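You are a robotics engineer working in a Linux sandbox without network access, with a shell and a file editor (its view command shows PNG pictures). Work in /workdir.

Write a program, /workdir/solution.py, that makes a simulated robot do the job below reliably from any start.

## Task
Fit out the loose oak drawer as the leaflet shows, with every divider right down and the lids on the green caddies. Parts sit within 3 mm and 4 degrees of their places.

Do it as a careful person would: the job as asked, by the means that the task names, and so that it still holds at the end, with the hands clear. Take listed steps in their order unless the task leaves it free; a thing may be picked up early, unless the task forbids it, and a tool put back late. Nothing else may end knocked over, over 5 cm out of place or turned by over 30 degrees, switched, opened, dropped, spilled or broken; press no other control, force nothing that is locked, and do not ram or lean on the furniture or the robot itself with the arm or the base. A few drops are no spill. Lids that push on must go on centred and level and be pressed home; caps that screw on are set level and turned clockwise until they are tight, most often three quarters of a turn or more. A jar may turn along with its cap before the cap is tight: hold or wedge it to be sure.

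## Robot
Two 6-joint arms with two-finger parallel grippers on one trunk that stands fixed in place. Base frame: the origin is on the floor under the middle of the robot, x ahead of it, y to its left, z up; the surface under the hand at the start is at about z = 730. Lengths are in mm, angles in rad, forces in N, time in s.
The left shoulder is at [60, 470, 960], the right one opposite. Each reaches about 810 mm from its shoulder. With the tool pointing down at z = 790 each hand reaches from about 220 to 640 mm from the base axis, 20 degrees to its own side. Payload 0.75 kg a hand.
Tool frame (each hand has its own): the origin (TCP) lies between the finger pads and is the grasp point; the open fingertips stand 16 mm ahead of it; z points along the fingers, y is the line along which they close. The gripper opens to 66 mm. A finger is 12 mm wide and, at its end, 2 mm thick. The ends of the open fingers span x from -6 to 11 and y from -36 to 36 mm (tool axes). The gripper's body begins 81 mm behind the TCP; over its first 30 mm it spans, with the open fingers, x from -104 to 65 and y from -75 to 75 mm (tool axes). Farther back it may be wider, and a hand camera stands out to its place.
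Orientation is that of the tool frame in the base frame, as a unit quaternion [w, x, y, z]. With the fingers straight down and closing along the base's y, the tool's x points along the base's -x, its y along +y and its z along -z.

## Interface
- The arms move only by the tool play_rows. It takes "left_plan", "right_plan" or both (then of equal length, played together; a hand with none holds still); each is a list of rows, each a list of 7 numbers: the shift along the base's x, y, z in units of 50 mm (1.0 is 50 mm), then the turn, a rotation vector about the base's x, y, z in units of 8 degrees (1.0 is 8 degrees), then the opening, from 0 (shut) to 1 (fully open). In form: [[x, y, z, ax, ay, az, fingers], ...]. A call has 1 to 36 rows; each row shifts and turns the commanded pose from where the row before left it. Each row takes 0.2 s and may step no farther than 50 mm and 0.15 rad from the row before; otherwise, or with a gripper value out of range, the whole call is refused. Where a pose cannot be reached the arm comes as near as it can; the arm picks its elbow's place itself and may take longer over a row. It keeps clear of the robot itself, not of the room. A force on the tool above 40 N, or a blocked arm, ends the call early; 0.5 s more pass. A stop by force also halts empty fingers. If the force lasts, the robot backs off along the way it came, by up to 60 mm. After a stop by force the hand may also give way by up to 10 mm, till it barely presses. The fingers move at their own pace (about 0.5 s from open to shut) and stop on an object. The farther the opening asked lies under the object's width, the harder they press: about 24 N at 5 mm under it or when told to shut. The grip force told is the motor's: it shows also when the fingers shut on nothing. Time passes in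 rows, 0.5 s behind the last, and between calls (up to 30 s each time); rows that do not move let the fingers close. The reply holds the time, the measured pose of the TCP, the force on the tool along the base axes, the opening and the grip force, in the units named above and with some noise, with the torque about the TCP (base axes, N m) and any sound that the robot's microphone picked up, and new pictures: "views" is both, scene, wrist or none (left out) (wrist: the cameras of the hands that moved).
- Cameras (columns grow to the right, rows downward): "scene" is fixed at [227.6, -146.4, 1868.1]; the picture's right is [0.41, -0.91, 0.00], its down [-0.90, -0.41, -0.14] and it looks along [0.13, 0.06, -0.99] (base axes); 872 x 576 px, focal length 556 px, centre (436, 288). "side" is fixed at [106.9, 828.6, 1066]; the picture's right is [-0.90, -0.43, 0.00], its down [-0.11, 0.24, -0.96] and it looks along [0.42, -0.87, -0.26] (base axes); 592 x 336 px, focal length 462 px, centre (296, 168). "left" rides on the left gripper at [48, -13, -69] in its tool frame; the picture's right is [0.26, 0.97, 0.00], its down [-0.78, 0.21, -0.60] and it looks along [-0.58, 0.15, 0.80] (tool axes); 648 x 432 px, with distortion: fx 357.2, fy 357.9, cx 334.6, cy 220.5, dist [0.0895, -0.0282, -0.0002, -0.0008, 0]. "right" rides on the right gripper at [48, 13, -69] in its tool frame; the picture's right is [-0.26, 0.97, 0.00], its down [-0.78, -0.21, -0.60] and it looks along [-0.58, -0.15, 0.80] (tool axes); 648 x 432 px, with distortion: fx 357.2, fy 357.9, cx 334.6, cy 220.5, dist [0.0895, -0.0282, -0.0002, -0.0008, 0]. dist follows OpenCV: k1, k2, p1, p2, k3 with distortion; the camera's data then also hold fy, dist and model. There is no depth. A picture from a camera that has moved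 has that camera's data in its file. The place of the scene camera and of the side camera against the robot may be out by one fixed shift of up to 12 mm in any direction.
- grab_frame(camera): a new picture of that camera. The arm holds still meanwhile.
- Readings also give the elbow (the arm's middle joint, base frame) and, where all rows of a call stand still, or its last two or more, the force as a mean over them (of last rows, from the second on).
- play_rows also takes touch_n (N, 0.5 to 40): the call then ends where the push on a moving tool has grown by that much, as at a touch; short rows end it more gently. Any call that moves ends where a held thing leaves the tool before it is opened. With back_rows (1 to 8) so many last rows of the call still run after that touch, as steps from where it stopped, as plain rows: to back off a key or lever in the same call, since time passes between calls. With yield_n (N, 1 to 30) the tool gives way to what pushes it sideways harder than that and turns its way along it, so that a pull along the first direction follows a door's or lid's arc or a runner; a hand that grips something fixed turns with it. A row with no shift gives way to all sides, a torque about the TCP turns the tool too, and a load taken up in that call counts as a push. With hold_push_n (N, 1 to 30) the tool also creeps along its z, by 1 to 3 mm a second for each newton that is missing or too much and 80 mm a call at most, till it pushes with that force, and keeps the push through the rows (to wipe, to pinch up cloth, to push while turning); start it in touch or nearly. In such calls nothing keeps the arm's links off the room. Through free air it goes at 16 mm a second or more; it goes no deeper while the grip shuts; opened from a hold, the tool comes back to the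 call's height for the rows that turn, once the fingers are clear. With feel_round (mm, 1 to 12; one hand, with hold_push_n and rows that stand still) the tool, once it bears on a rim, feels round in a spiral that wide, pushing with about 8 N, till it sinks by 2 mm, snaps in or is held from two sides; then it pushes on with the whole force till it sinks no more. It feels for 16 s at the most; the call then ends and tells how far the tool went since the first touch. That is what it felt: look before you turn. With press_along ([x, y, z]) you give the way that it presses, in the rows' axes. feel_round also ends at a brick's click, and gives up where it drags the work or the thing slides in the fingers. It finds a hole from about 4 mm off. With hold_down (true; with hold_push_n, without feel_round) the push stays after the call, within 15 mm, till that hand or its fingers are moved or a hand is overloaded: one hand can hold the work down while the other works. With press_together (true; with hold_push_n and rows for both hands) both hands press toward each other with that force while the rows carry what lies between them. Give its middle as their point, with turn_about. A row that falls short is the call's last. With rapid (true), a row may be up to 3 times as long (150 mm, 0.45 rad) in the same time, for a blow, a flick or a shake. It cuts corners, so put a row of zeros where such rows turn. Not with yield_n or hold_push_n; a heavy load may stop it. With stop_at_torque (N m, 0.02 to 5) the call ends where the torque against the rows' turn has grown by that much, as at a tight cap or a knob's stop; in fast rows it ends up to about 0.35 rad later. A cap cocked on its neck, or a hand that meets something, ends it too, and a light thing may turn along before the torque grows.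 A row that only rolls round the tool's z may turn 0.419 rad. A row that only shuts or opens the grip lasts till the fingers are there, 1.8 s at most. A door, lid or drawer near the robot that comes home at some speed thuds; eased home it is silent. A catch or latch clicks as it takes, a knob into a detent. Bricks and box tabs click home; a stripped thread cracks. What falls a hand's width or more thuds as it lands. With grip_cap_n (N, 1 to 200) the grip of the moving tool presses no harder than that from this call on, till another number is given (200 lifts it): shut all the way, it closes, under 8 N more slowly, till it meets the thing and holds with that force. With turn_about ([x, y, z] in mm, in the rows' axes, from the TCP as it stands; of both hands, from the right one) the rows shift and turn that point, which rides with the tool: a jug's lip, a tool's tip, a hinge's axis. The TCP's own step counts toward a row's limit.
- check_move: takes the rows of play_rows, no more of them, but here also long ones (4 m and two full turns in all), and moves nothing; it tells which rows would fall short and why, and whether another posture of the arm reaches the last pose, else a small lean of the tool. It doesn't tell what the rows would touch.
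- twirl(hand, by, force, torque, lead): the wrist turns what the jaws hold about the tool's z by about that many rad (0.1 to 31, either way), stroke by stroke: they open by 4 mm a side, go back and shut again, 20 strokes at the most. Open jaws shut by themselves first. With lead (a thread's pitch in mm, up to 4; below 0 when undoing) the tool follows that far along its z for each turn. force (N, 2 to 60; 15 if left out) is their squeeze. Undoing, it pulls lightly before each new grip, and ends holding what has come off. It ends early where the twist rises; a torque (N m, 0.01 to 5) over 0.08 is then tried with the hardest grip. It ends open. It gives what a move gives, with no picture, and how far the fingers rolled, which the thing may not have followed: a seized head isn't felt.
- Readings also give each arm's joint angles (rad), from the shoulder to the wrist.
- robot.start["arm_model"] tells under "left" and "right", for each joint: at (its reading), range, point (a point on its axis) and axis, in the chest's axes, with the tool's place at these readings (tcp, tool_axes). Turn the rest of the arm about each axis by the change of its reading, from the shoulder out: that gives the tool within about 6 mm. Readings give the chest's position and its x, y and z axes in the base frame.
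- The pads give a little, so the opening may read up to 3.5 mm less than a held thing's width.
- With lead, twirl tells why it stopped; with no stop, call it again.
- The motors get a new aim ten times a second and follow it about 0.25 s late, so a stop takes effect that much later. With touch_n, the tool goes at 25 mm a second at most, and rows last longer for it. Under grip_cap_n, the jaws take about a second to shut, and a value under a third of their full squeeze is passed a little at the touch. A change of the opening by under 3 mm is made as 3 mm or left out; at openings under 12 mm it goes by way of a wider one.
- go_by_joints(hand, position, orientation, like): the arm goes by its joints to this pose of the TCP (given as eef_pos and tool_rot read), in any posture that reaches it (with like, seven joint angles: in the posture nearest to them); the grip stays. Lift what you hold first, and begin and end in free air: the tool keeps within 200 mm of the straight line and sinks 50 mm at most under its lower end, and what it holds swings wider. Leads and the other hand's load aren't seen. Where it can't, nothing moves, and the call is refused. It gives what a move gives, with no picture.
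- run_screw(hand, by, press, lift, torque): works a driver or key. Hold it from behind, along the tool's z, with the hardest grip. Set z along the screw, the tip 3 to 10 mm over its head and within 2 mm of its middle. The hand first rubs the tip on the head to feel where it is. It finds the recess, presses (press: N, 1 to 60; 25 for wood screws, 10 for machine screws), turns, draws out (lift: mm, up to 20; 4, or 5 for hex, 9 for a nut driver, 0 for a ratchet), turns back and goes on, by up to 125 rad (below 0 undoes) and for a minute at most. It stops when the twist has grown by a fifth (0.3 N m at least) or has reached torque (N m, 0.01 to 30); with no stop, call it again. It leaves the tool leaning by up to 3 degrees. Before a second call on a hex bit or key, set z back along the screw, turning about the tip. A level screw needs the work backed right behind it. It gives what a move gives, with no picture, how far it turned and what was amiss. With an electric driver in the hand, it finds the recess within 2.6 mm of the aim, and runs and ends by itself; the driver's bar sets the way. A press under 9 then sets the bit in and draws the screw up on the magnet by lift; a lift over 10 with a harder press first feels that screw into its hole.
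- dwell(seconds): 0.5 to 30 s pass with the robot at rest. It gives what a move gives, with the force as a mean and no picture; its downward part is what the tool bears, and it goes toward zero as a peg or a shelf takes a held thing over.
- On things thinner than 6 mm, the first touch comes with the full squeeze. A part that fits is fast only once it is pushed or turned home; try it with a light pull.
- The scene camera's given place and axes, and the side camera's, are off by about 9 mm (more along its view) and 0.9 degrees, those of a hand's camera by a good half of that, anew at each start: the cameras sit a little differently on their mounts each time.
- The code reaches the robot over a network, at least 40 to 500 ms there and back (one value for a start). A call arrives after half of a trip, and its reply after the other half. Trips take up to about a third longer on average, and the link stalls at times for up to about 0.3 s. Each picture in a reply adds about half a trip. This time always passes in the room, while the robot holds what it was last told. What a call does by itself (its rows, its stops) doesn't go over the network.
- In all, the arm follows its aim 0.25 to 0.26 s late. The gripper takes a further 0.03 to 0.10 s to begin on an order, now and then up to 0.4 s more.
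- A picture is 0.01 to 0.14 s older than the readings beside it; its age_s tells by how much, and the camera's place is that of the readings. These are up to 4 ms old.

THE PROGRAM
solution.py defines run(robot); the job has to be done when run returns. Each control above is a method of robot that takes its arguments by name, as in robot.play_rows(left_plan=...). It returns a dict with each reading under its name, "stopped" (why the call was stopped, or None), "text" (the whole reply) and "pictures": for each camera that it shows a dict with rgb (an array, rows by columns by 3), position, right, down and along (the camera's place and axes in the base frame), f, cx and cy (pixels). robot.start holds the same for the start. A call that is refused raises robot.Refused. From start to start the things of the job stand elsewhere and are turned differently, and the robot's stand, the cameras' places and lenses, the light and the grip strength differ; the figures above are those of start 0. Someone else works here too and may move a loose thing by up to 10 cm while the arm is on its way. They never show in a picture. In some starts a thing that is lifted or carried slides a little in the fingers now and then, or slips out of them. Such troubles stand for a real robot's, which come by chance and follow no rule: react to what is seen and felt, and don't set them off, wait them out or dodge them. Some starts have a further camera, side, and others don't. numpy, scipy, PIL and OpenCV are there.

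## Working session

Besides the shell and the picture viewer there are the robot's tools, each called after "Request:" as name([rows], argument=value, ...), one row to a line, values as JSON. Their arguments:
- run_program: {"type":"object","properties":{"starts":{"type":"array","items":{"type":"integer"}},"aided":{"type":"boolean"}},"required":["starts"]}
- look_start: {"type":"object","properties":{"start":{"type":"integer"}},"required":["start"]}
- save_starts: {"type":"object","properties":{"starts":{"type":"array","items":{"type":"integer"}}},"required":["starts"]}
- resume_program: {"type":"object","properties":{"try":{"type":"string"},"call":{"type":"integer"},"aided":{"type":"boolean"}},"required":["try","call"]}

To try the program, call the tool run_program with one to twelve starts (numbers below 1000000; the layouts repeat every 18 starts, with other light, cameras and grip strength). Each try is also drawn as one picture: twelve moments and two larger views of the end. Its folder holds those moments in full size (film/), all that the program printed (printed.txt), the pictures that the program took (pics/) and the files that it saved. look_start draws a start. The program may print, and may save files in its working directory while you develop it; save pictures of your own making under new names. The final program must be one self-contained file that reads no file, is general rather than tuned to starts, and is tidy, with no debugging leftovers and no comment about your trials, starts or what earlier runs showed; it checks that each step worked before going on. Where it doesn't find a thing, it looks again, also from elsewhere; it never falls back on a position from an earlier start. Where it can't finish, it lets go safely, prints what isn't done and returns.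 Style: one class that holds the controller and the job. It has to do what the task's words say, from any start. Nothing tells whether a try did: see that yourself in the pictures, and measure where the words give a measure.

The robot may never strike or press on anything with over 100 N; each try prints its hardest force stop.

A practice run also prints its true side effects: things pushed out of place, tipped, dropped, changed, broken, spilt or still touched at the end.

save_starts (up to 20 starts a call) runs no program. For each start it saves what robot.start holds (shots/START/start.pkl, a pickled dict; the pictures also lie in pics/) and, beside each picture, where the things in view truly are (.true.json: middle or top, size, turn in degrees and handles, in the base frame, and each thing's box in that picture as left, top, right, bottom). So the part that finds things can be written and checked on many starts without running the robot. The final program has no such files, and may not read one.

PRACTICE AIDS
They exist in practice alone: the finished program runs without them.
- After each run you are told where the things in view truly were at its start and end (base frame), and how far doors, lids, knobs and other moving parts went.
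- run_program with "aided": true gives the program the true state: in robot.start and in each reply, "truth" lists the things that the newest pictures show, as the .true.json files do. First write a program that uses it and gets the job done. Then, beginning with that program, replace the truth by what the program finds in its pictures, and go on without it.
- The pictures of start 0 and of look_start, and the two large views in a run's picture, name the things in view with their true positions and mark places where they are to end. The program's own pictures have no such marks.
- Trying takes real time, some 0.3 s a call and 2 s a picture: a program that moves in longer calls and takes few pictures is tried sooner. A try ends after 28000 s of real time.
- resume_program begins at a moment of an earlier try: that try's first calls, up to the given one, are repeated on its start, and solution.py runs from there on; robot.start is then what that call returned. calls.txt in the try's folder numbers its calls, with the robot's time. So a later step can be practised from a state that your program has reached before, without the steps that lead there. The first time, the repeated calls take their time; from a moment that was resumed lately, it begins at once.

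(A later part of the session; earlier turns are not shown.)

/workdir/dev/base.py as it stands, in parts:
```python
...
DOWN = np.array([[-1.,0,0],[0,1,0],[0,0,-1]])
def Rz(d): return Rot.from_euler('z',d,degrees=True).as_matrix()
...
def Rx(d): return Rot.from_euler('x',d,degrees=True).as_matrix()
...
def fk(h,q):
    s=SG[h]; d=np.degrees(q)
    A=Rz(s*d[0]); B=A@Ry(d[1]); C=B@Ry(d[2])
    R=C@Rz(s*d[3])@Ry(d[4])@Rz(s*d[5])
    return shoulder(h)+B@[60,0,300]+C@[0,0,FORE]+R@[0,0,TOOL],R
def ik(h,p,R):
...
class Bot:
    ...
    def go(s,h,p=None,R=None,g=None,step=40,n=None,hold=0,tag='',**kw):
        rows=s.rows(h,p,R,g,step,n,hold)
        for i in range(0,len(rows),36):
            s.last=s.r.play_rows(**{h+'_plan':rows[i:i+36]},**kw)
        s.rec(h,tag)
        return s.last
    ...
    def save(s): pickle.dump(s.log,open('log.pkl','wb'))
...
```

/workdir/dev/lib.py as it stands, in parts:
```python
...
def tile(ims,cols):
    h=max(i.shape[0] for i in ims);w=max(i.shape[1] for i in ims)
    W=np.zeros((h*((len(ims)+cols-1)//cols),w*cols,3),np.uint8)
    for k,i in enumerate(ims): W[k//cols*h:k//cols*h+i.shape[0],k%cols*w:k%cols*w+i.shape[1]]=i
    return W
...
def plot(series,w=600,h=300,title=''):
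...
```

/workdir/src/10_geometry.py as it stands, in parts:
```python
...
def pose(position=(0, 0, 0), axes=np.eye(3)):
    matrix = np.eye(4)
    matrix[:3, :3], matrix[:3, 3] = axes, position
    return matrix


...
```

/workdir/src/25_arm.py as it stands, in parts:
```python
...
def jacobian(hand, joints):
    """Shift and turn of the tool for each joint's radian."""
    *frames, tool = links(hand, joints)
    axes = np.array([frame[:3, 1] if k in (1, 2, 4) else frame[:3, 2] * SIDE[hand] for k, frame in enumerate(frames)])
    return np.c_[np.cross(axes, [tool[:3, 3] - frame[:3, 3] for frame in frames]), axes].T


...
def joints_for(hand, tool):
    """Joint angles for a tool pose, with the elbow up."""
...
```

```bash
cd /workdir && cut -c1-220 runs/007_start0/out.txt | sed 's/ right t / /' | awk 'NR<150 || NR>148' | head -260
```

```text
 left t 2.7 cmd [ 250.  480. 1050.] err [ 2.8 -1.3  5.3] rot [-0.8  0.  -0.2] F [6.2, -0.5, 2.5] w 66.1 0.1 None
a 5.1 cmd [ 450. -145.  850.] err [-4.9 -2.2  1.7] rot [-0.2  0.3  0. ] F [-10.1, -6.9, 2.2] w 0.0 19.1 None
down 7.3 cmd [ 450. -145.  800.] err [-1.2  0.2  5.8] rot [ 0.5 -0.3 -0.1] F [2.1, 1.7, 3.3] w 0.0 18.4 None
down 8.5 cmd [ 450. -145.  790.] err [-1.6 -0.4  6.1] rot [ 0.5 -0.3  0. ] F [2.0, 2.2, 3.0] w 0.0 18.5 None
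down 9.7 cmd [ 450. -145.  780.] err [-1.5 -0.4  6. ] rot [ 0.3 -0.3 -0.1] F [1.6, 1.3, 3.7] w 0.0 18.8 None
down 10.7 cmd [ 450. -145.  775.] err [-1.1 -0.1  5.7] rot [ 0.5 -0.3 -0.1] F [2.0, 1.5, 2.8] w 0.0 19.4 None
down 11.7 cmd [ 450. -145.  770.] err [-1.3 -0.6  5.8] rot [ 0.5 -0.3 -0.1] F [2.4, 1.8, 3.0] w 0.0 19.0 None
down 12.7 cmd [ 450. -145.  765.] err [-1.7 -1.   5.8] rot [ 0.3 -0.3 -0.1] F [-0.4, 0.7, 2.9] w 0.0 18.9 None
down 13.7 cmd [ 450. -145.  760.] err [-1.5 -0.5  6.2] rot [ 0.3 -0.3 -0.1] F [3.2, 2.1, 3.3] w 0.0 18.9 None
down 14.7 cmd [ 450. -145.  755.] err [-1.5 -0.7  9.5] rot [ 0.3 -0.3 -0.1] F [-1.2, -1.2, 9.9] w 0.0 18.8 None
down 15.7 cmd [ 450. -145.  750.] err [-1.  -0.3 14.5] rot [ 0.6 -0.5  0. ] F [-4.0, -3.9, 17.1] w 0.0 18.9 None
down 16.7 cmd [ 450. -145.  745.] err [ 0.2  0.5 19.3] rot [ 0.9 -0.8  0. ] F [-7.8, -6.5, 21.7] w 0.0 19.1 None
down 17.7 cmd [ 450. -145.  740.] err [ 0.7  0.8 24.2] rot [ 1.  -0.9  0. ] F [-9.8, -9.4, 28.1] w 0.0 19.1 None
down 19.1 cmd [ 450. -145.  735.] err [ 2.2  4.5 29.5] rot [ 1.7 -1.5  0. ] F [3.4, 3.6, 0.0] w 0.0 0.1 stopped in row 1 (right hand): the force on the tool passed its limit at 43 N (the readings are from after t
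ax0 20.1 cmd [ 453. -145.  735.] err [-0.3  2.6 30.2] rot [ 1.4 -1.3  0.1] F [-8.2, -6.8, 1.1] w 0.0 0.0 None
ax0 21.1 cmd [ 456. -145.  735.] err [-0.1  2.6 33.5] rot [ 1.5 -1.5  0. ] F [-9.3, -7.4, 1.5] w 0.0 0.0 None
ax0 22.1 cmd [ 459. -145.  735.] err [ 0.2  3.4 33.6] rot [ 1.5 -1.5  0. ] F [-10.2, -7.6, 1.5] w 0.0 0.1 None
ax0 23.1 cmd [ 462. -145.  735.] err [-0.2  2.7 33.8] rot [ 1.5 -1.5  0.1] F [-9.8, -7.6, 1.2] w 0.0 0.1 None
ax0 24.1 cmd [ 459. -145.  735.] err [ 3.2  2.8 33.9] rot [ 1.5 -1.5  0. ] F [0.1, -2.0, 1.7] w 0.0 0.0 None
ax0 25.1 cmd [ 456. -145.  735.] err [ 4.2  1.5 31.4] rot [ 1.3 -1.3  0. ] F [5.8, 4.4, 1.9] w 0.0 0.0 None
ax0 26.1 cmd [ 453. -145.  735.] err [ 5.1  1.1 29.5] rot [ 1.1 -1.1  0. ] F [9.8, 6.0, 4.9] w 0.0 0.3 None
ax0 27.1 cmd [ 450. -145.  735.] err [ 6.8  0.7 29.5] rot [ 1.3 -1.5 -0.1] F [12.3, 7.1, 1.9] w 0.0 0.0 None
ax0 28.1 cmd [ 447. -145.  735.] err [ 7.5  0.  29.6] rot [ 1.3 -1.6  0. ] F [12.1, 7.5, 2.1] w 0.0 0.1 None
ax0 29.1 cmd [ 444. -145.  735.] err [ 7.3 -0.2 29.6] rot [ 1.3 -1.6  0. ] F [12.1, 7.4, 2.6] w 0.0 0.0 None
ax0 30.1 cmd [ 441. -145.  735.] err [ 7.5  0.  29.6] rot [ 1.3 -1.6 -0.1] F [11.3, 6.5, 3.0] w 0.0 0.6 None
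ax0 31.1 cmd [ 438. -145.  735.] err [ 8.1  0.1 29.6] rot [ 1.3 -1.6 -0.1] F [11.6, 7.1, 3.4] w 0.0 0.0 None
ax0 32.1 cmd [ 441. -145.  735.] err [ 4.4 -0.1 29.8] rot [ 1.3 -1.6 -0.1] F [2.6, 1.2, 0.7] w 0.0 0.0 None
ax0 33.1 cmd [ 444. -145.  735.] err [ 1.4  0.7 31.2] rot [ 1.3 -1.4  0. ] F [-7.8, -6.7, 1.0] w 0.0 0.0 None
ax0 34.1 cmd [ 447. -145.  735.] err [ 0.9  2.4 34.1] rot [ 1.3 -1.6  0.2] F [-9.0, -6.5, 2.4] w 0.0 0.1 None
ax0 35.1 cmd [ 450. -145.  735.] err [ 0.3  3.1 34.8] rot [ 1.4 -1.7  0.2] F [-8.6, -7.6, 2.3] w 0.0 0.0 None
ax1 36.1 cmd [ 450. -142.  735.] err [ 2.4  1.3 34.7] rot [ 1.4 -1.7  0.2] F [-9.7, -7.5, 2.1] w 0.0 0.1 None
ax1 37.1 cmd [ 450. -139.  735.] err [ 3.1  0.4 33.9] rot [ 1.4 -1.7  0.1] F [-9.0, -9.5, 1.3] w 0.0 0.0 None
ax1 38.0 cmd [ 450. -136.  735.] err [ 3.1  0.4 34.5] rot [ 1.4 -1.6  0.1] F [-8.9, -8.6, 1.4] w 0.0 0.0 None
ax1 39.0 cmd [ 450. -133.  735.] err [ 3.3 -0.6 34.7] rot [ 1.4 -1.6  0.1] F [-10.1, -8.7, 2.3] w 0.0 0.1 None
ax1 40.0 cmd [ 450. -136.  735.] err [ 2.9  2.8 33.9] rot [ 1.4 -1.6  0.1] F [0.2, -0.2, 1.3] w 0.0 0.1 None
ax1 41.0 cmd [ 450. -139.  735.] err [ 2.8  3.9 32.3] rot [ 1.3 -1.5  0.2] F [4.2, 4.0, 0.8] w 0.0 0.1 None
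ax1 42.0 cmd [ 450. -142.  735.] err [ 1.5  4.2 29.4] rot [ 1.  -1.1  0.2] F [7.5, 7.2, 3.7] w 0.0 0.2 None
ax1 43.0 cmd [ 450. -145.  735.] err [ 1.4  6.8 29.4] rot [ 1.4 -1.5  0.2] F [9.3, 9.5, 3.6] w 0.0 0.1 None
ax1 44.0 cmd [ 450. -148.  735.] err [ 1.1  7.3 29.6] rot [ 1.5 -1.4  0.2] F [8.8, 11.0, 2.1] w 0.0 0.0 None
ax1 45.0 cmd [ 450. -151.  735.] err [ 0.4  8.3 29.5] rot [ 1.5 -1.3  0.2] F [7.8, 10.7, 3.8] w 0.0 0.0 None
ax1 46.0 cmd [ 450. -154.  735.] err [ 0.3  8.6 29.5] rot [ 1.5 -1.3  0.3] F [8.3, 9.4, 3.4] w 0.0 0.1 None
ax1 47.0 cmd [ 450. -157.  735.] err [ 0.3  8.2 29.5] rot [ 1.5 -1.3  0.3] F [8.4, 9.8, 2.0] w 0.0 0.1 None
ax1 48.0 cmd [ 450. -154.  735.] err [ 0.3  5.  29.5] rot [ 1.5 -1.3  0.3] F [0.4, 2.8, 1.6] w 0.0 0.1 None
ax1 49.0 cmd [ 450. -151.  735.] err [ 0.4  1.3 30.2] rot [ 1.3 -1.1  0.2] F [-7.7, -7.0, 1.1] w 0.0 0.0 None
ax1 50.0 cmd [ 450. -148.  735.] err [ 1.8  0.2 32.6] rot [ 1.4 -1.3  0. ] F [-7.9, -6.5, 1.0] w 0.0 0.0 None
ax1 51.0 cmd [ 450. -145.  735.] err [ 2.2  1.4 34.3] rot [ 1.6 -1.6  0. ] F [-8.9, -7.4, 2.1] w 0.0 0.1 None
yaw 52.0 cmd [ 450. -145.  735.] err [ 2.7  1.2 34.4] rot [ 1.4 -1.7 -0.4] F [-6.5, -5.6, 1.9] w 0.0 0.2 None
yaw 53.0 cmd [ 450. -145.  735.] err [ 3.1  2.2 35. ] rot [ 1.6 -1.6 -0.3] F [-2.0, -0.2, 2.8] w 0.0 0.1 None
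yaw 54.0 cmd [ 450. -145.  735.] err [ 2.6  2.1 34.6] rot [ 1.5 -1.4 -0.1] F [-1.2, -1.2, 2.2] w 0.0 0.0 None
yaw 55.0 cmd [ 450. -145.  735.] err [ 2.9  2.5 34.5] rot [ 1.7 -1.5 -0.3] F [-2.2, -0.8, 2.9] w 0.0 0.1 None
yaw 56.0 cmd [ 450. -145.  735.] err [ 2.8  2.9 34.4] rot [ 1.6 -1.4  0.4] F [0.8, 0.9, 1.9] w 0.0 0.0 None
yaw 57.0 cmd [ 450. -145.  735.] err [ 3.2  2.2 34.3] rot [ 1.6 -1.7  0.3] F [-0.7, -1.5, 1.6] w 0.0 0.1 None
yaw 58.0 cmd [ 450. -145.  735.] err [ 2.2  2.5 33.9] rot [ 1.5 -1.4  0.4] F [-0.6, -0.3, 2.2] w 0.0 0.0 None
yaw 59.0 cmd [ 450. -145.  735.] err [ 2.9  1.8 33.9] rot [ 1.4 -1.5  0.5] F [0.3, -0.7, 2.9] w 0.0 0.0 None
yaw 60.0 cmd [ 450. -145.  735.] err [ 2.9  2.  33.8] rot [ 1.2 -1.6  0.2] F [-2.3, -1.1, 1.7] w 0.0 0.1 None
yaw 61.0 cmd [ 450. -145.  735.] err [ 2.8  2.2 33.7] rot [ 1.3 -1.6  0.4] F [0.8, -0.1, 1.8] w 0.0 0.1 None
yaw 62.0 cmd [ 450. -145.  735.] err [ 2.6  2.5 33.7] rot [ 1.4 -1.5  0.6] F [-0.1, 0.2, 0.9] w 0.0 0.1 None
yaw 63.0 cmd [ 450. -145.  735.] err [ 3.2  1.7 33.3] rot [ 1.2 -1.8 -0. ] F [-1.0, -0.9, 1.3] w 0.0 0.0 None
yaw 64.0 cmd [ 450. -145.  735.] err [ 2.8  2.1 33.2] rot [ 1.3 -1.8 -0.1] F [-0.6, -0.2, 0.8] w 0.0 0.1 None
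yaw 65.0 cmd [ 450. -145.  735.] err [ 2.4  2.3 33.3] rot [ 1.5 -1.5 -0.1] F [2.5, 0.9, 1.0] w 0.0 0.0 None
yaw 66.1 cmd [ 450. -145.  735.] err [ 2.6  2.1 33.2] rot [ 1.4 -1.6 -0. ] F [-0.9, 1.2, 1.1] w 0.0 0.0 None
yaw 67.1 cmd [ 450. -145.  735.] err [ 2.   2.6 33.1] rot [ 1.5 -1.4 -0. ] F [0.5, 0.7, 1.1] w 0.0 0.1 None
up 68.1 cmd [ 450. -145.  740.] err [ 1.1  2.1 27.9] rot [ 1.4 -1.1  0.1] F [-2.1, -0.9, -1.6] w 0.0 0.1 None
up 69.1 cmd [ 450. -145.  745.] err [-0.4  0.6 23. ] rot [ 1.  -0.7  0.1] F [-0.7, -0.7, -2.6] w 0.0 0.1 None
up 70.1 cmd [ 450. -145.  750.] err [-1.9 -0.4 18.2] rot [ 0.6 -0.3  0.1] F [1.6, 1.2, -4.5] w 0.0 0.0 None
up 71.0 cmd [ 450. -145.  755.] err [-2.8 -1.6 14.9] rot [ 0.3 -0.   0.1] F [0.4, 1.3, -5.7] w 0.0 0.0 None
up 72.0 cmd [ 450. -145.  760.] err [-3.4 -2.1 13.6] rot [0.2 0.2 0.1] F [-1.0, -1.7, -6.0] w 0.0 0.0 None
up 73.0 cmd [ 450. -145.  765.] err [-3.3 -1.9 13.3] rot [0.2 0.2 0.1] F [-0.5, 0.1, -5.0] w 0.0 0.1 None
up 74.0 cmd [ 450. -145.  770.] err [-3.3 -2.  13. ] rot [0.2 0.2 0.1] F [-1.6, -0.2, -5.6] w 0.0 0.1 None
up 75.0 cmd [ 450. -145.  775.] err [-3.2 -1.9 12.7] rot [0.2 0.3 0.1] F [-1.2, -1.7, -5.4] w 0.0 0.1 None
up 76.0 cmd [ 450. -145.  780.] err [-3.  -1.5 12.7] rot [0.2 0.3 0.1] F [-1.6, -0.7, -5.1] w 0.0 0.0 None
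up 77.2 cmd [ 450. -145.  790.] err [-2.5 -1.3 13.3] rot [0.2 0.3 0.1] F [-2.0, -1.8, -5.6] w 0.0 0.1 None
up 79.6 cmd [ 450. -145.  850.] err [ 0.2  1.1 12.4] rot [0.2 0.3 0.2] F [-0.6, -1.3, -5.4] w 0.0 0.1 None
a 83.2 cmd [ 450. -145.  850.] err [ 3.1  4.5 18.7] rot [0.8 3.7 0.8] F [10.0, 6.1, -3.3] w 0.0 0.0 None
down 85.4 cmd [ 450. -145.  800.] err [ 4.1  4.8 39.3] rot [1.9 2.2 1.1] F [1.8, 1.0, 3.4] w 0.0 0.2 None
down 86.6 cmd [ 450. -145.  790.] err [ 4.5  5.  38.8] rot [1.9 2.  1. ] F [2.8, 1.4, 3.6] w 0.0 0.1 None
down 87.8 cmd [ 450. -145.  780.] err [ 4.2  4.8 38.2] rot [1.9 2.2 1. ] F [-0.5, 0.2, 2.9] w 0.0 0.1 None
down 88.8 cmd [ 450. -145.  775.] err [ 4.8  4.8 39.1] rot [1.9 2.  1. ] F [1.2, 1.2, 3.0] w 0.0 0.0 None
down 89.8 cmd [ 450. -145.  770.] err [ 4.5  4.8 38.6] rot [1.9 2.  1. ] F [2.0, 0.7, 3.0] w 0.0 0.1 None
down 90.8 cmd [ 450. -145.  765.] err [ 4.   4.5 38.5] rot [1.9 2.2 1.1] F [0.5, 0.7, 3.2] w 0.0 0.0 None
down 91.8 cmd [ 450. -145.  760.] err [ 4.5  4.8 38.6] rot [1.9 2.2 0.9] F [1.5, 0.5, 2.8] w 0.0 0.1 None
down 92.8 cmd [ 450. -145.  755.] err [ 4.   4.4 39.1] rot [2.  2.1 1.1] F [2.5, 1.7, 3.1] w 0.0 0.1 None
down 93.8 cmd [ 450. -145.  750.] err [ 3.9  4.2 38.8] rot [1.9 2.2 0.9] F [0.8, 0.3, 2.8] w 0.0 0.0 None
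down 94.8 cmd [ 450. -145.  745.] err [ 4.   4.2 38.8] rot [1.9 2.2 0.9] F [1.0, 0.5, 3.7] w 0.0 0.1 None
down 95.8 cmd [ 450. -145.  740.] err [ 3.7  4.2 38.4] rot [1.9 2.2 1. ] F [0.9, 0.2, 3.0] w 0.0 0.0 None
down 96.8 cmd [ 450. -145.  735.] err [ 3.8  4.1 38.8] rot [1.9 2.2 0.9] F [1.3, 0.5, 2.6] w 0.0 0.1 None
ax0 97.7 cmd [ 453. -145.  735.] err [-0.4  3.5 35. ] rot [1.7 2.5 0.9] F [-8.5, -4.7, 2.6] w 0.0 0.1 None
ax0 98.7 cmd [ 456. -145.  735.] err [ 0.   3.6 34.4] rot [1.7 2.4 1. ] F [-9.1, -4.7, 2.8] w 0.0 0.0 None
ax0 99.7 cmd [ 459. -145.  735.] err [ 0.7  3.4 34.7] rot [1.7 2.4 1. ] F [-10.2, -3.3, 2.7] w 0.0 0.0 None
ax0 100.7 cmd [ 462. -145.  735.] err [ 0.5  3.1 34.5] rot [1.7 2.3 1. ] F [-9.5, -4.0, 2.2] w 0.0 0.2 None
ax0 101.7 cmd [ 459. -145.  735.] err [ 3.7  3.1 34.4] rot [1.7 2.3 1. ] F [2.5, 0.8, 1.5] w 0.0 0.0 None
ax0 102.7 cmd [ 456. -145.  735.] err [ 4.7  1.8 32. ] rot [1.6 2.6 0.7] F [6.5, 2.2, 4.2] w 0.0 0.1 None
ax0 103.7 cmd [ 453. -145.  735.] err [ 7.4  1.8 32. ] rot [1.9 2.5 0.3] F [11.5, 4.0, 1.9] w 0.4 0.9 None
ax0 104.7 cmd [ 450. -145.  735.] err [ 8.4  1.4 32.2] rot [1.9 2.3 0.3] F [12.1, 3.7, 3.2] w 0.4 1.4 None
ax0 105.7 cmd [ 447. -145.  735.] err [ 8.1  1.2 32.1] rot [1.9 2.3 0.3] F [11.8, 4.5, 2.5] w 0.4 1.3 None
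ax0 106.7 cmd [ 444. -145.  735.] err [ 8.4  0.9 32.2] rot [1.9 2.3 0.3] F [11.5, 4.1, 3.2] w 0.4 0.9 None
ax0 107.7 cmd [ 441. -145.  735.] err [ 8.6  1.1 32.2] rot [1.8 2.4 0.3] F [10.8, 4.0, 2.3] w 0.4 1.1 None
ax0 108.7 cmd [ 438. -145.  735.] err [ 8.2  1.3 32. ] rot [1.8 2.4 0.2] F [11.4, 3.6, 2.3] w 0.4 1.8 None
ax0 109.7 cmd [ 441. -145.  735.] err [ 4.8  1.4 31.9] rot [1.8 2.4 0.3] F [0.2, -2.0, 3.0] w 0.4 1.1 None
ax0 110.7 cmd [ 444. -145.  735.] err [ 1.1  0.7 32.4] rot [1.6 2.6 0.7] F [-7.7, -4.8, 0.8] w 0.0 0.1 None
ax0 111.7 cmd [ 447. -145.  735.] err [ 0.5  2.5 34.9] rot [1.7 2.4 0.9] F [-9.3, -4.7, 3.0] w 0.0 0.1 None
ax0 112.7 cmd [ 450. -145.  735.] err [ 0.4  3.4 35.3] rot [1.7 2.4 1. ] F [-8.9, -4.3, 2.3] w 0.0 0.0 None
ax1 113.7 cmd [ 450. -142.  735.] err [ 2.1  1.2 35.1] rot [1.8 2.4 0.8] F [-7.5, -5.9, 2.4] w 0.0 0.0 None
ax1 114.7 cmd [ 450. -139.  735.] err [ 2.2  0.9 34.7] rot [1.7 2.4 0.7] F [-8.6, -5.7, 2.7] w 0.0 0.1 None
ax1 115.6 cmd [ 450. -136.  735.] err [ 2.3  0.7 35.4] rot [1.7 2.4 0.7] F [-9.2, -5.5, 2.1] w 0.0 0.0 None
ax1 116.6 cmd [ 450. -133.  735.] err [ 2.2  0.  34.1] rot [1.7 2.6 0.7] F [-8.4, -5.3, 2.1] w 0.0 0.1 None
ax1 117.6 cmd [ 450. -136.  735.] err [ 2.1  3.3 34.1] rot [1.8 2.4 0.8] F [-2.6, -0.8, 1.3] w 0.0 0.1 None
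ax1 118.6 cmd [ 450. -139.  735.] err [ 3.8  4.5 34.2] rot [1.8 2.2 0.9] F [3.6, 2.8, 0.7] w 0.0 0.0 None
ax1 119.6 cmd [ 450. -142.  735.] err [ 2.8  4.4 32.2] rot [1.6 2.5 0.9] F [5.2, 4.2, 0.0] w 0.0 0.1 None
ax1 120.6 cmd [ 450. -145.  735.] err [ 2.7  7.2 32.2] rot [1.9 2.5 1. ] F [8.1, 5.7, 2.1] w 0.4 0.1 None
ax1 121.6 cmd [ 450. -148.  735.] err [ 2.2  8.4 32.1] rot [2.  2.8 1. ] F [8.4, 8.9, 2.1] w 0.0 0.2 None
ax1 122.6 cmd [ 450. -151.  735.] err [ 1.1  8.7 32.3] rot [2.  2.8 1. ] F [8.9, 8.0, 2.8] w 0.0 0.5 None
ax1 123.6 cmd [ 450. -154.  735.] err [ 1.2  9.5 32. ] rot [2.1 2.7 1.1] F [8.4, 8.4, 1.8] w 0.0 0.1 None
ax1 124.6 cmd [ 450. -157.  735.] err [ 1.2 10.  32.2] rot [2.1 2.8 1.2] F [7.5, 8.5, 2.9] w 0.0 0.1 None
ax1 125.6 cmd [ 450. -154.  735.] err [ 1.2  6.6 32.2] rot [2.  2.8 0.9] F [2.3, 3.4, 1.6] w 0.0 0.1 None
ax1 126.6 cmd [ 450. -151.  735.] err [ 1.2  3.2 32.2] rot [2.  2.8 0.7] F [-1.8, -0.1, 3.7] w 0.0 0.1 None
ax1 127.6 cmd [ 450. -148.  735.] err [ 1.2  0.3 32.2] rot [1.8 2.9 0.7] F [-4.9, -3.3, 3.3] w 0.0 0.1 None
ax1 128.6 cmd [ 450. -145.  735.] err [ 0.5  0.1 32.7] rot [1.6 2.9 0.8] F [-7.1, -4.6, 2.9] w 0.0 0.0 None
yaw 129.6 cmd [ 450. -145.  735.] err [ 2.3  1.2 35.4] rot [1.5 2.7 0.4] F [-8.9, -5.6, 1.9] w 0.0 0.0 None
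yaw 130.6 cmd [ 450. -145.  735.] err [ 1.2  2.  35. ] rot [1.6 2.6 0.6] F [-8.6, -5.6, 2.9] w 0.0 0.1 None
yaw 131.6 cmd [ 450. -145.  735.] err [ 1.3  1.9 34.8] rot [1.4 2.5 0.4] F [-10.2, -5.1, 2.2] w 0.0 0.1 None
yaw 132.6 cmd [ 450. -145.  735.] err [ 0.3  3.1 34.6] rot [1.5 3.1 0.8] F [-9.0, -5.1, 1.8] w 0.0 0.1 None
yaw 133.6 cmd [ 450. -145.  735.] err [ 1.9  3.  34.3] rot [1.4 3.  1.2] F [-0.9, -0.2, 1.7] w 0.0 0.0 None
yaw 134.8 cmd [ 450. -145.  735.] err [ 2.9  3.4 34.1] rot [1.5 2.9 1.3] F [4.4, 2.5, 2.2] w 0.0 0.1 None
yaw 135.8 cmd [ 450. -145.  735.] err [ 3.4  2.6 32.1] rot [1.6 2.7 1.3] F [4.8, 2.6, 3.1] w 0.0 0.1 None
yaw 136.8 cmd [ 450. -145.  735.] err [ 3.7  2.7 32.1] rot [1.6 3.  1.2] F [6.5, 3.7, 4.6] w 0.0 0.1 None
yaw 137.9 cmd [ 450. -145.  735.] err [ 3.8  2.7 32. ] rot [1.8 2.9 1. ] F [6.2, 2.9, 5.1] w 0.0 0.1 None
yaw 139.0 cmd [ 450. -145.  735.] err [ 3.8  2.8 32. ] rot [1.8 2.9 0.9] F [7.6, 2.9, 5.2] w 0.0 0.0 None
yaw 140.0 cmd [ 450. -145.  735.] err [ 3.9  2.8 32. ] rot [1.8 2.9 1.1] F [7.0, 2.7, 6.0] w 0.0 0.0 None
yaw 141.0 cmd [ 450. -145.  735.] err [ 3.8  2.9 32. ] rot [2.  2.6 1.2] F [6.5, 2.0, 4.6] w 0.0 0.1 None
yaw 142.0 cmd [ 450. -145.  735.] err [ 3.3  2.9 32.1] rot [2.  2.6 0.5] F [-2.2, -0.7, 2.5] w 0.4 1.2 None
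yaw 143.0 cmd [ 450. -145.  735.] err [ 2.8  2.8 31.9] rot [1.8 2.4 0.3] F [-1.8, -1.2, 3.1] w 0.4 0.4 None
yaw 144.0 cmd [ 450. -145.  735.] err [ 0.4  1.8 32.3] rot [1.4 2.6 0.8] F [-9.4, -3.9, 2.3] w 0.0 0.5 None
yaw 145.0 cmd [ 450. -145.  735.] err [ 0.2  2.9 34.4] rot [1.6 2.7 0.9] F [-9.0, -4.2, 2.9] w 0.0 0.0 None
up 146.0 cmd [ 450. -145.  740.] err [-0.7  2.3 29.2] rot [1.4 3.  1.1] F [-6.2, -2.5, 0.2] w 0.0 0.0 None
up 147.0 cmd [ 450. -145.  745.] err [-1.7  1.2 24.3] rot [1.2 3.4 1. ] F [-2.8, 0.0, -2.3] w 0.0 0.1 None
up 148.0 cmd [ 450. -145.  750.] err [-3.1  0.1 19.1] rot [0.8 4.1 0.9] F [-1.2, -0.7, -3.8] w 0.0 0.1 None
up 149.0 cmd [ 450. -145.  755.] err [-3.8 -0.1 16.4] rot [0.8 4.2 0.9] F [1.9, 1.2, -5.1] w 0.0 0.0 None
up 150.0 cmd [ 450. -145.  760.] err [-3.9 -0.4 15.1] rot [0.6 4.4 1. ] F [0.5, 0.5, -6.0] w 0.0 0.1 None
up 151.0 cmd [ 450. -145.  765.] err [-3.9 -0.4 14.1] rot [0.7 4.5 0.8] F [-0.3, -0.2, -6.1] w 0.0 0.0 None
up 152.0 cmd [ 450. -145.  770.] err [-3.8 -0.4 14.7] rot [0.6 4.5 1. ] F [-1.0, 0.0, -4.8] w 0.0 0.1 None
up 153.0 cmd [ 450. -145.  775.] err [-4.  -0.1 14.1] rot [0.6 4.5 1. ] F [-1.8, 0.0, -5.5] w 0.0 0.1 None
up 154.0 cmd [ 450. -145.  780.] err [-3.5 -0.3 13.8] rot [0.6 4.5 1. ] F [-2.4, -0.8, -6.1] w 0.0 0.1 None
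up 155.2 cmd [ 450. -145.  790.] err [-3.5  0.  14.4] rot [0.5 4.6 0.9] F [-1.3, -0.8, -5.3] w 0.0 0.2 None
up 157.6 cmd [ 450. -145.  850.] err [-1.   1.4 13.7] rot [0.5 4.6 0.9] F [-2.7, -1.1, -5.8] w 0.0 0.0 None
 160.8 cmd [ 380. -160.  950.] err [ 9.   4.6 24.8] rot [ 1.  -0.3 -1. ] F [8.1, 5.6, -1.4] w 20.1 0.0 None
 left t 163.4 cmd [380. 160. 950.] err [-3.3  5.3  1.3] rot [0.3 0.6 0.1] F [-5.6, 4.9, -0.9] w 19.4 0.0 None
 166.6 cmd [ 380. -160.  950.] err [ 4.8  2.7 28.8] rot [-3.3 -1.  -0.6] F [-2.8, -2.9, -3.6] w 20.1 0.1 None
 left t 169.8 cmd [380. 160. 950.] err [-1.4  3.1  0. ] rot [ 1.1 -0.2  0.3] F [-3.6, 2.9, -0.9] w 19.4 0.1 None
meet left t 171.4 cmd [380.  20. 950.] err [-0.6  4.4 -1.7] rot [ 1.  -0.3  0.6] F [-7.0, 8.1, -1.2] w 19.4 0.1 None
30 0 -120 every row is in reach
meet 172.7 cmd [ 380. -120.  950.] err [ 3.4  0.1 33.9] rot [-2.9 -1.  -0.9] F [-6.5, -6.7, -1.5] w 20.1 0.1 None
30 0 -90 every row is in reach
meet 174.0 cmd [380. -90. 950.] err [ 4.5  0.1 33.7] rot [-2.9 -1.2 -1.1] F [-6.4, -6.1, -2.4] w 20.1 0.1 None
30 0 -70 every row is in reach
meet 175.3 cmd [380. -70. 950.] err [ 5.1  1.5 33. ] rot [-2.7 -1.4 -1. ] F [-7.3, -7.6, -3.0] w 20.1 0.0 None
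30 0 -50 every row is in reach
meet 176.6 cmd [380. -50. 950.] err [ 5.   1.3 32.5] rot [-2.8 -1.3 -1.1] F [-7.9, -9.0, -2.5] w 20.1 0.0 None
30 0 -35 every row is in reach
meet 177.9 cmd [380. -35. 950.] err [ 4.7  1.4 32.4] rot [-2.8 -1.4 -1. ] F [-7.1, -9.4, -3.1] w 20.1 0.0 None
30 0 -20 every row is in reach
meet 179.2 cmd [380. -20. 950.] err [ 4.1  1.1 32.4] rot [-2.9 -1.3 -1.1] F [-8.2, -8.8, -3.2] w 20.1 0.1 None
 181.2 cmd [ 380. -160.  950.] err [ 6.1  7.  25.7] rot [-3.5 -0.4 -0.9] F [8.1, 5.1, 0.1] w 20.1 0.0 None
 left t 182.8 cmd [380. 160. 950.] err [ 1.1 -1.9 -8.2] rot [1.7 0.5 0.5] F [7.7, -5.2, -1.5] w 19.4 0.0 None
 186.0 cmd [ 380. -160.  950.] err [ 6.4  6.  26.2] rot [ 1.  -0.5 -0.8] F [7.3, 5.7, 0.5] w 20.1 0.1 None
 left t 189.2 cmd [380. 160. 950.] err [-0.9  1.2 -7.7] rot [0.3 1.7 0.6] F [0.5, -0.4, -3.3] w 19.4 0.1 None
 192.4 cmd [ 380. -160.  950.] err [ 3.2  3.8 35.1] rot [1.7 2.5 1. ] F [-5.4, -3.4, -0.8] w 20.1 0.0 None
 left t 195.6 cmd [380. 160. 950.] err [-1.5  3.2 -4.4] rot [ 0.7  2.2 -0.1] F [-4.9, 2.8, -2.7] w 19.4 0.2 None
meet left t 197.2 cmd [380.  20. 950.] err [-0.2  4.4  0.6] rot [ 0.5  1.5 -0.4] F [-6.7, 8.1, -1.8] w 19.4 0.0 None
30 180 -120 every row is in reach
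meet 198.4 cmd [ 380. -120.  950.] err [ 2.9  0.7 34.8] rot [1.4 2.6 1.1] F [-7.1, -6.1, -0.8] w 20.1 0.0 None
30 180 -90 every row is in reach
meet 199.7 cmd [380. -90. 950.] err [ 3.1  0.9 34.3] rot [1.4 2.6 1.1] F [-8.1, -7.6, -1.0] w 20.1 0.0 None
30 180 -70 every row is in reach
meet 201.0 cmd [380. -70. 950.] err [ 4.2  0.9 33.9] rot [1.4 2.4 1.2] F [-8.2, -8.4, -1.5] w 20.1 0.0 None
30 180 -50 every row is in reach
meet 202.3 cmd [380. -50. 950.] err [ 4.9  1.5 33.9] rot [1.6 2.3 1. ] F [-7.6, -7.9, -3.0] w 20.1 0.0 None
30 180 -35 every row is in reach
meet 203.6 cmd [380. -35. 950.] err [ 5.4  1.5 33.4] rot [1.5 2.2 0.9] F [-8.9, -8.7, -2.9] w 20.1 0.1 None
30 180 -20 every row is in reach
meet 204.9 cmd [380. -20. 950.] err [ 6.4  1.7 33.5] rot [1.6 2.1 0.9] F [-9.1, -9.7, -2.5] w 20.1 0.1 None
 206.9 cmd [ 380. -160.  950.] err [ 7.7  7.2 24.6] rot [0.9 3.2 1.3] F [9.1, 5.2, -0.8] w 20.1 0.0 None
 left t 208.5 cmd [380. 160. 950.] err [ 1.5 -1.8 -8.1] rot [ 1.1  2.2 -0.5] F [7.1, -6.4, -1.4] w 19.4 0.0 None
 211.8 cmd [ 380. -160.  950.] err [ 5.7  6.  25.4] rot [ 0.9 -0.1 -0.8] F [7.9, 5.3, -0.6] w 20.1 0.2 None
 left t 215.0 cmd [380. 160. 950.] err [-0.4 -0.2 -7.9] rot [ 0.4  1.3 -0.4] F [8.5, -3.9, -1.7] w 19.4 0.1 None
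 218.2 cmd [ 380. -160.  950.] err [ 5.2  2.7 25.2] rot [-3.2 -0.2 -1.2] F [-3.2, -1.9, -4.3] w 20.1 0.1 None
 left t 221.4 cmd [380. 160. 950.] err [-0.9  1.7 -9.3] rot [1.6 1.1 0.4] F [0.3, -0.3, -4.3] w 19.4 0.0 None
meet left t 223.0 cmd [380.  20. 950.] err [-2.6  4.3  0. ] rot [1.1 0.4 0.4] F [-6.2, 6.5, 1.3] w 19.4 0.2 None
45 0 -120 every row is in reach
meet 224.2 cmd [ 380. -120.  950.] err [ 3.   0.  34.6] rot [-2.7 -0.8 -1.1] F [-6.6, -5.5, -0.1] w 20.1 0.0 None
45 0 -90 every row is in reach
meet 225.5 cmd [380. -90. 950.] err [ 3.5  0.4 34.5] rot [-2.9 -0.8 -1. ] F [-6.7, -6.6, -0.7] w 20.1 0.1 None
45 0 -70 every row is in reach
meet 226.8 cmd [380. -70. 950.] err [ 2.9  1.1 34.2] rot [-2.9 -0.8 -1. ] F [-7.3, -7.4, -0.5] w 20.1 0.0 None
45 0 -50 every row is in reach
meet 228.1 cmd [380. -50. 950.] err [ 3.9  0.8 33.2] rot [-3.  -0.9 -1.1] F [-6.7, -7.0, -0.6] w 20.1 0.1 None
45 0 -35 every row is in reach
meet 229.4 cmd [380. -35. 950.] err [ 3.9  0.6 33.2] rot [-3.2 -0.9 -1. ] F [-7.3, -7.0, -0.4] w 20.1 0.0 None
45 0 -20 every row is in reach
meet 230.7 cmd [380. -20. 950.] err [ 4.6  0.4 32.7] rot [-3.2 -0.9 -1. ] F [-6.8, -7.9, -1.8] w 20.1 0.0 None
 232.7 cmd [ 380. -160.  950.] err [ 7.4  6.9 24.9] rot [-3.3 -0.4 -1. ] F [7.8, 5.0, -1.7] w 20.1 0.1 None
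 left t 234.3 cmd [380. 160. 950.] err [ 0.8 -1.1 -9. ] rot [1.5 1.1 0.4] F [6.9, -4.8, -2.6] w 19.4 0.2 None
 237.5 cmd [ 380. -160.  950.] err [ 6.3  6.1 28.2] rot [ 1.1 -0.3 -1.7] F [6.9, 3.9, -0.2] w 20.1 0.0 None
 left t 240.9 cmd [380. 160. 950.] err [-1.1  1.6 -7.8] rot [0.4 1.5 0.4] F [1.5, -1.4, -2.3] w 19.4 0.0 None
 244.1 cmd [ 380. -160.  950.] err [ 3.6  3.2 34.5] rot [1.6 2.5 1.3] F [-7.7, -2.5, -1.2] w 20.1 0.0 None
 left t 247.4 cmd [380. 160. 950.] err [-1.2  1.6 -2.3] rot [ 0.6  2.  -0.6] F [-2.6, 1.8, -2.2] w 19.4 0.1 None
meet left t 249.0 cmd [380.  20. 950.] err [-2.8  4.6  0.4] rot [ 0.5  1.6 -0.6] F [-7.2, 5.9, -0.1] w 19.4 0.0 None
45 180 -120 every row is in reach
meet 250.2 cmd [ 380. -120.  950.] err [ 2.2  0.5 34.3] rot [1.6 2.3 1.7] F [-6.9, -5.4, -0.7] w 20.1 0.2 None
45 180 -90 every row is in reach
meet 251.6 cmd [380. -90. 950.] err [ 3.   1.3 34.4] rot [1.5 2.3 1.8] F [-6.6, -6.0, -0.5] w 20.1 0.0 None
45 180 -70 every row is in reach
meet 252.8 cmd [380. -70. 950.] err [ 3.2  1.5 34.2] rot [1.4 2.2 1.8] F [-7.0, -6.6, -0.6] w 20.1 0.1 None
45 180 -50 every row is in reach
meet 254.1 cmd [380. -50. 950.] err [ 3.2  1.4 32.8] rot [1.4 2.2 1.8] F [-8.3, -5.9, -1.2] w 20.1 0.1 None
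45 180 -35 every row is in reach
meet 255.4 cmd [380. -35. 950.] err [ 3.5  1.3 32.3] rot [1.3 2.3 1.7] F [-7.4, -6.6, -0.9] w 20.1 0.1 None
45 180 -20 every row is in reach
meet 256.7 cmd [380. -20. 950.] err [ 4.   1.  32.2] rot [1.3 2.3 1.7] F [-8.4, -7.7, -0.5] w 20.1 0.1 None
 258.7 cmd [ 380. -160.  950.] err [ 6.8  8.1 26.5] rot [1.  2.9 1.7] F [8.3, 4.8, -1.5] w 20.1 0.0 None
 left t 260.3 cmd [380. 160. 950.] err [ 1.3 -1.3 -7.8] rot [ 0.9  2.2 -0.5] F [7.2, -4.8, -2.2] w 19.4 0.0 None
```

```bash
cd /workdir && cat > dev/e6.py <<'E'
def run(robot):
    b=Bot(robot); h='right'
    import sys; sys.stdout=open('out.txt','w')
    D=[t for t in robot.start['truth'] if 'oak drawer' in t['name']][0]['centre']
    b.go('left',[250,480,1050],DOWN)
    for R in (Rz(0)@DOWN,Rx(25)@Rz(90)@DOWN):
        P=np.array([D[0]-20,D[1]-70,850.])
        b.go(h,P,R,g=0,hold=2,tag='a')
        for z in (800,780,770):
            P[2]=z; b.go(h,P,R,step=8,tag='down')
        while b.last[h+'_wrist_force'][2]<15:
            P[2]-=1.5; b.go(h,P,R,step=8,tag='down')
        q=ik(h,P,R)
        for j,st in ((0,8),(3,20),(4,12)):
            for s in [1]*4+[-1]*8+[1]*4:
                q[j]+=s*st*1e-3; p,R_=fk(h,q); b.go(h,p,R_,tag='j%d'%j)
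        b.go(h,[P[0],P[1],850],R)
    b.save(); sys.stdout.flush()
E
cat dev/base.py dev/e6.py > solution.py
```

```text
(no output)
```

Request:
run_program(starts=[0], aided=true)

```text
start 0: the program ran to its end; ended at 141 s after 130 calls; force stops 0; side effects: none; picture: runs/008_start0/film.png
truly, at the start (base frame, mm): lane divider middle [467.0, 275.0, 759.0], turned 0.0 degrees; one-slot divider middle [498.0, 128.0, 755.0], turned -174.0 degrees; lane divider middle [467.0, 220.0, 759.0], turned 0.0 degrees; long walnut divider middle [545.0, 362.0, 755.0], turned -150.0 degrees; short walnut divider middle [580.0, -315.0, 759.0], turned 0.0 degrees; short walnut divider middle [605.0, -461.0, 755.0], turned -97.0 degrees; painted caddy middle [355.0, -452.0, 768.0], turned -87.0 degrees; walnut caddy middle [352.0, -531.0, 768.0], turned 116.0 degrees; walnut caddy middle [421.0, -309.0, 768.0], turned 156.0 degrees; painted caddy middle [324.0, -367.0, 768.0], turned -99.0 degrees; caddy lid middle [430.0, -498.0, 754.0], turned -90.0 degrees; caddy lid middle [545.0, -475.0, 754.0], turned -82.0 degrees; loose oak drawer middle [470.0, -75.0, 789.0], turned 180.0 degrees; drawer kit board middle [475.0, -90.0, 741.0], turned -90.0 degrees
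truly, at the end (base frame, mm): lane divider middle [468.0, 275.0, 759.0], turned 0.0 degrees; one-slot divider middle [498.0, 128.0, 755.0], turned -174.0 degrees; lane divider middle [468.0, 220.0, 759.0], turned 0.0 degrees; long walnut divider middle [545.0, 362.0, 755.0], turned -150.0 degrees; short walnut divider middle [580.0, -315.0, 759.0], turned 0.0 degrees; short walnut divider middle [605.0, -461.0, 755.0], turned -97.0 degrees; painted caddy middle [355.0, -452.0, 768.0], turned -87.0 degrees; walnut caddy middle [352.0, -531.0, 768.0], turned 116.0 degrees; walnut caddy middle [421.0, -309.0, 768.0], turned 156.0 degrees; painted caddy middle [324.0, -367.0, 768.0], turned -99.0 degrees; caddy lid middle [430.0, -498.0, 754.0], turned -90.0 degrees; caddy lid middle [545.0, -475.0, 754.0], turned -82.0 degrees; loose oak drawer middle [470.0, -74.0, 789.0], turned -180.0 degrees; drawer kit board middle [475.0, -90.0, 741.0], turned -90.0 degrees; way bar (green end pushed in: it drives in; red: o middle [724.0, -317.0, 838.0], slid to 5.0 (shut -5.0, open 5.0); electric cross screwdriver middle [729.0, -317.0, 889.0], turned -90.0 degrees
truly, parts that move: way bar (green end pushed in: it drives in; red: o slides from -5 (shut) to 5 (open) mm: 5 at the start, 5 to 5 on the way, 5 at the end; electric cross screwdriver shaft turns from 0 (shut) to 360 (open) degrees: 0 at the start, 0 to 0 on the way, 0 at the end
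```

```bash
cd /workdir && cat > dev/t16.py <<'E'
exec(open('dev/lib.py').read())
L=pickle.load(open(sorted(glob.glob('runs/008*/log.pkl'))[0],'rb'))[2:]
h='right'
qc=np.array([joints_for(h,pose(e['cmd'][0],e['cmd'][1])) for e in L]); q=np.array([np.delete(e['rep'][h+'_joint angles'],2) for e in L])
tau=np.array([jacobian(h,x).T@np.r_[np.array(e['rep'][h+'_wrist_force'])/1000,e['rep'][h+'_wrist_torque']] for x,e in zip(q,L)])
tags=np.array([e['tag'] for e in L]); half=np.arange(len(L))>=np.flatnonzero(tags=='a')[1]
ims=[]
for j,t in ((0,'j0'),(1,'down'),(2,'down'),(3,'j3'),(4,'j4'),(4,'down')):
    ims.append(plot([((q-qc)[m,j]*1e3,tau[m,j]) for m in ((tags==t)&~half,(tags==t)&half)],title='torque vs lag joint %d %s'%(j,t)))
for t in ('j0','j3','j4'):
    m=(tags==t)&~half; P=np.array([e['rep'][h+'_eef_pos'] for e in L])[m]
    ims.append(plot([(np.arange(len(P)),P[:,k]-P[0,k]) for k in range(3)],title='pos '+t))
save(tile(ims,3))
E
python3 dev/t16.py
```

```text
(no output)
```

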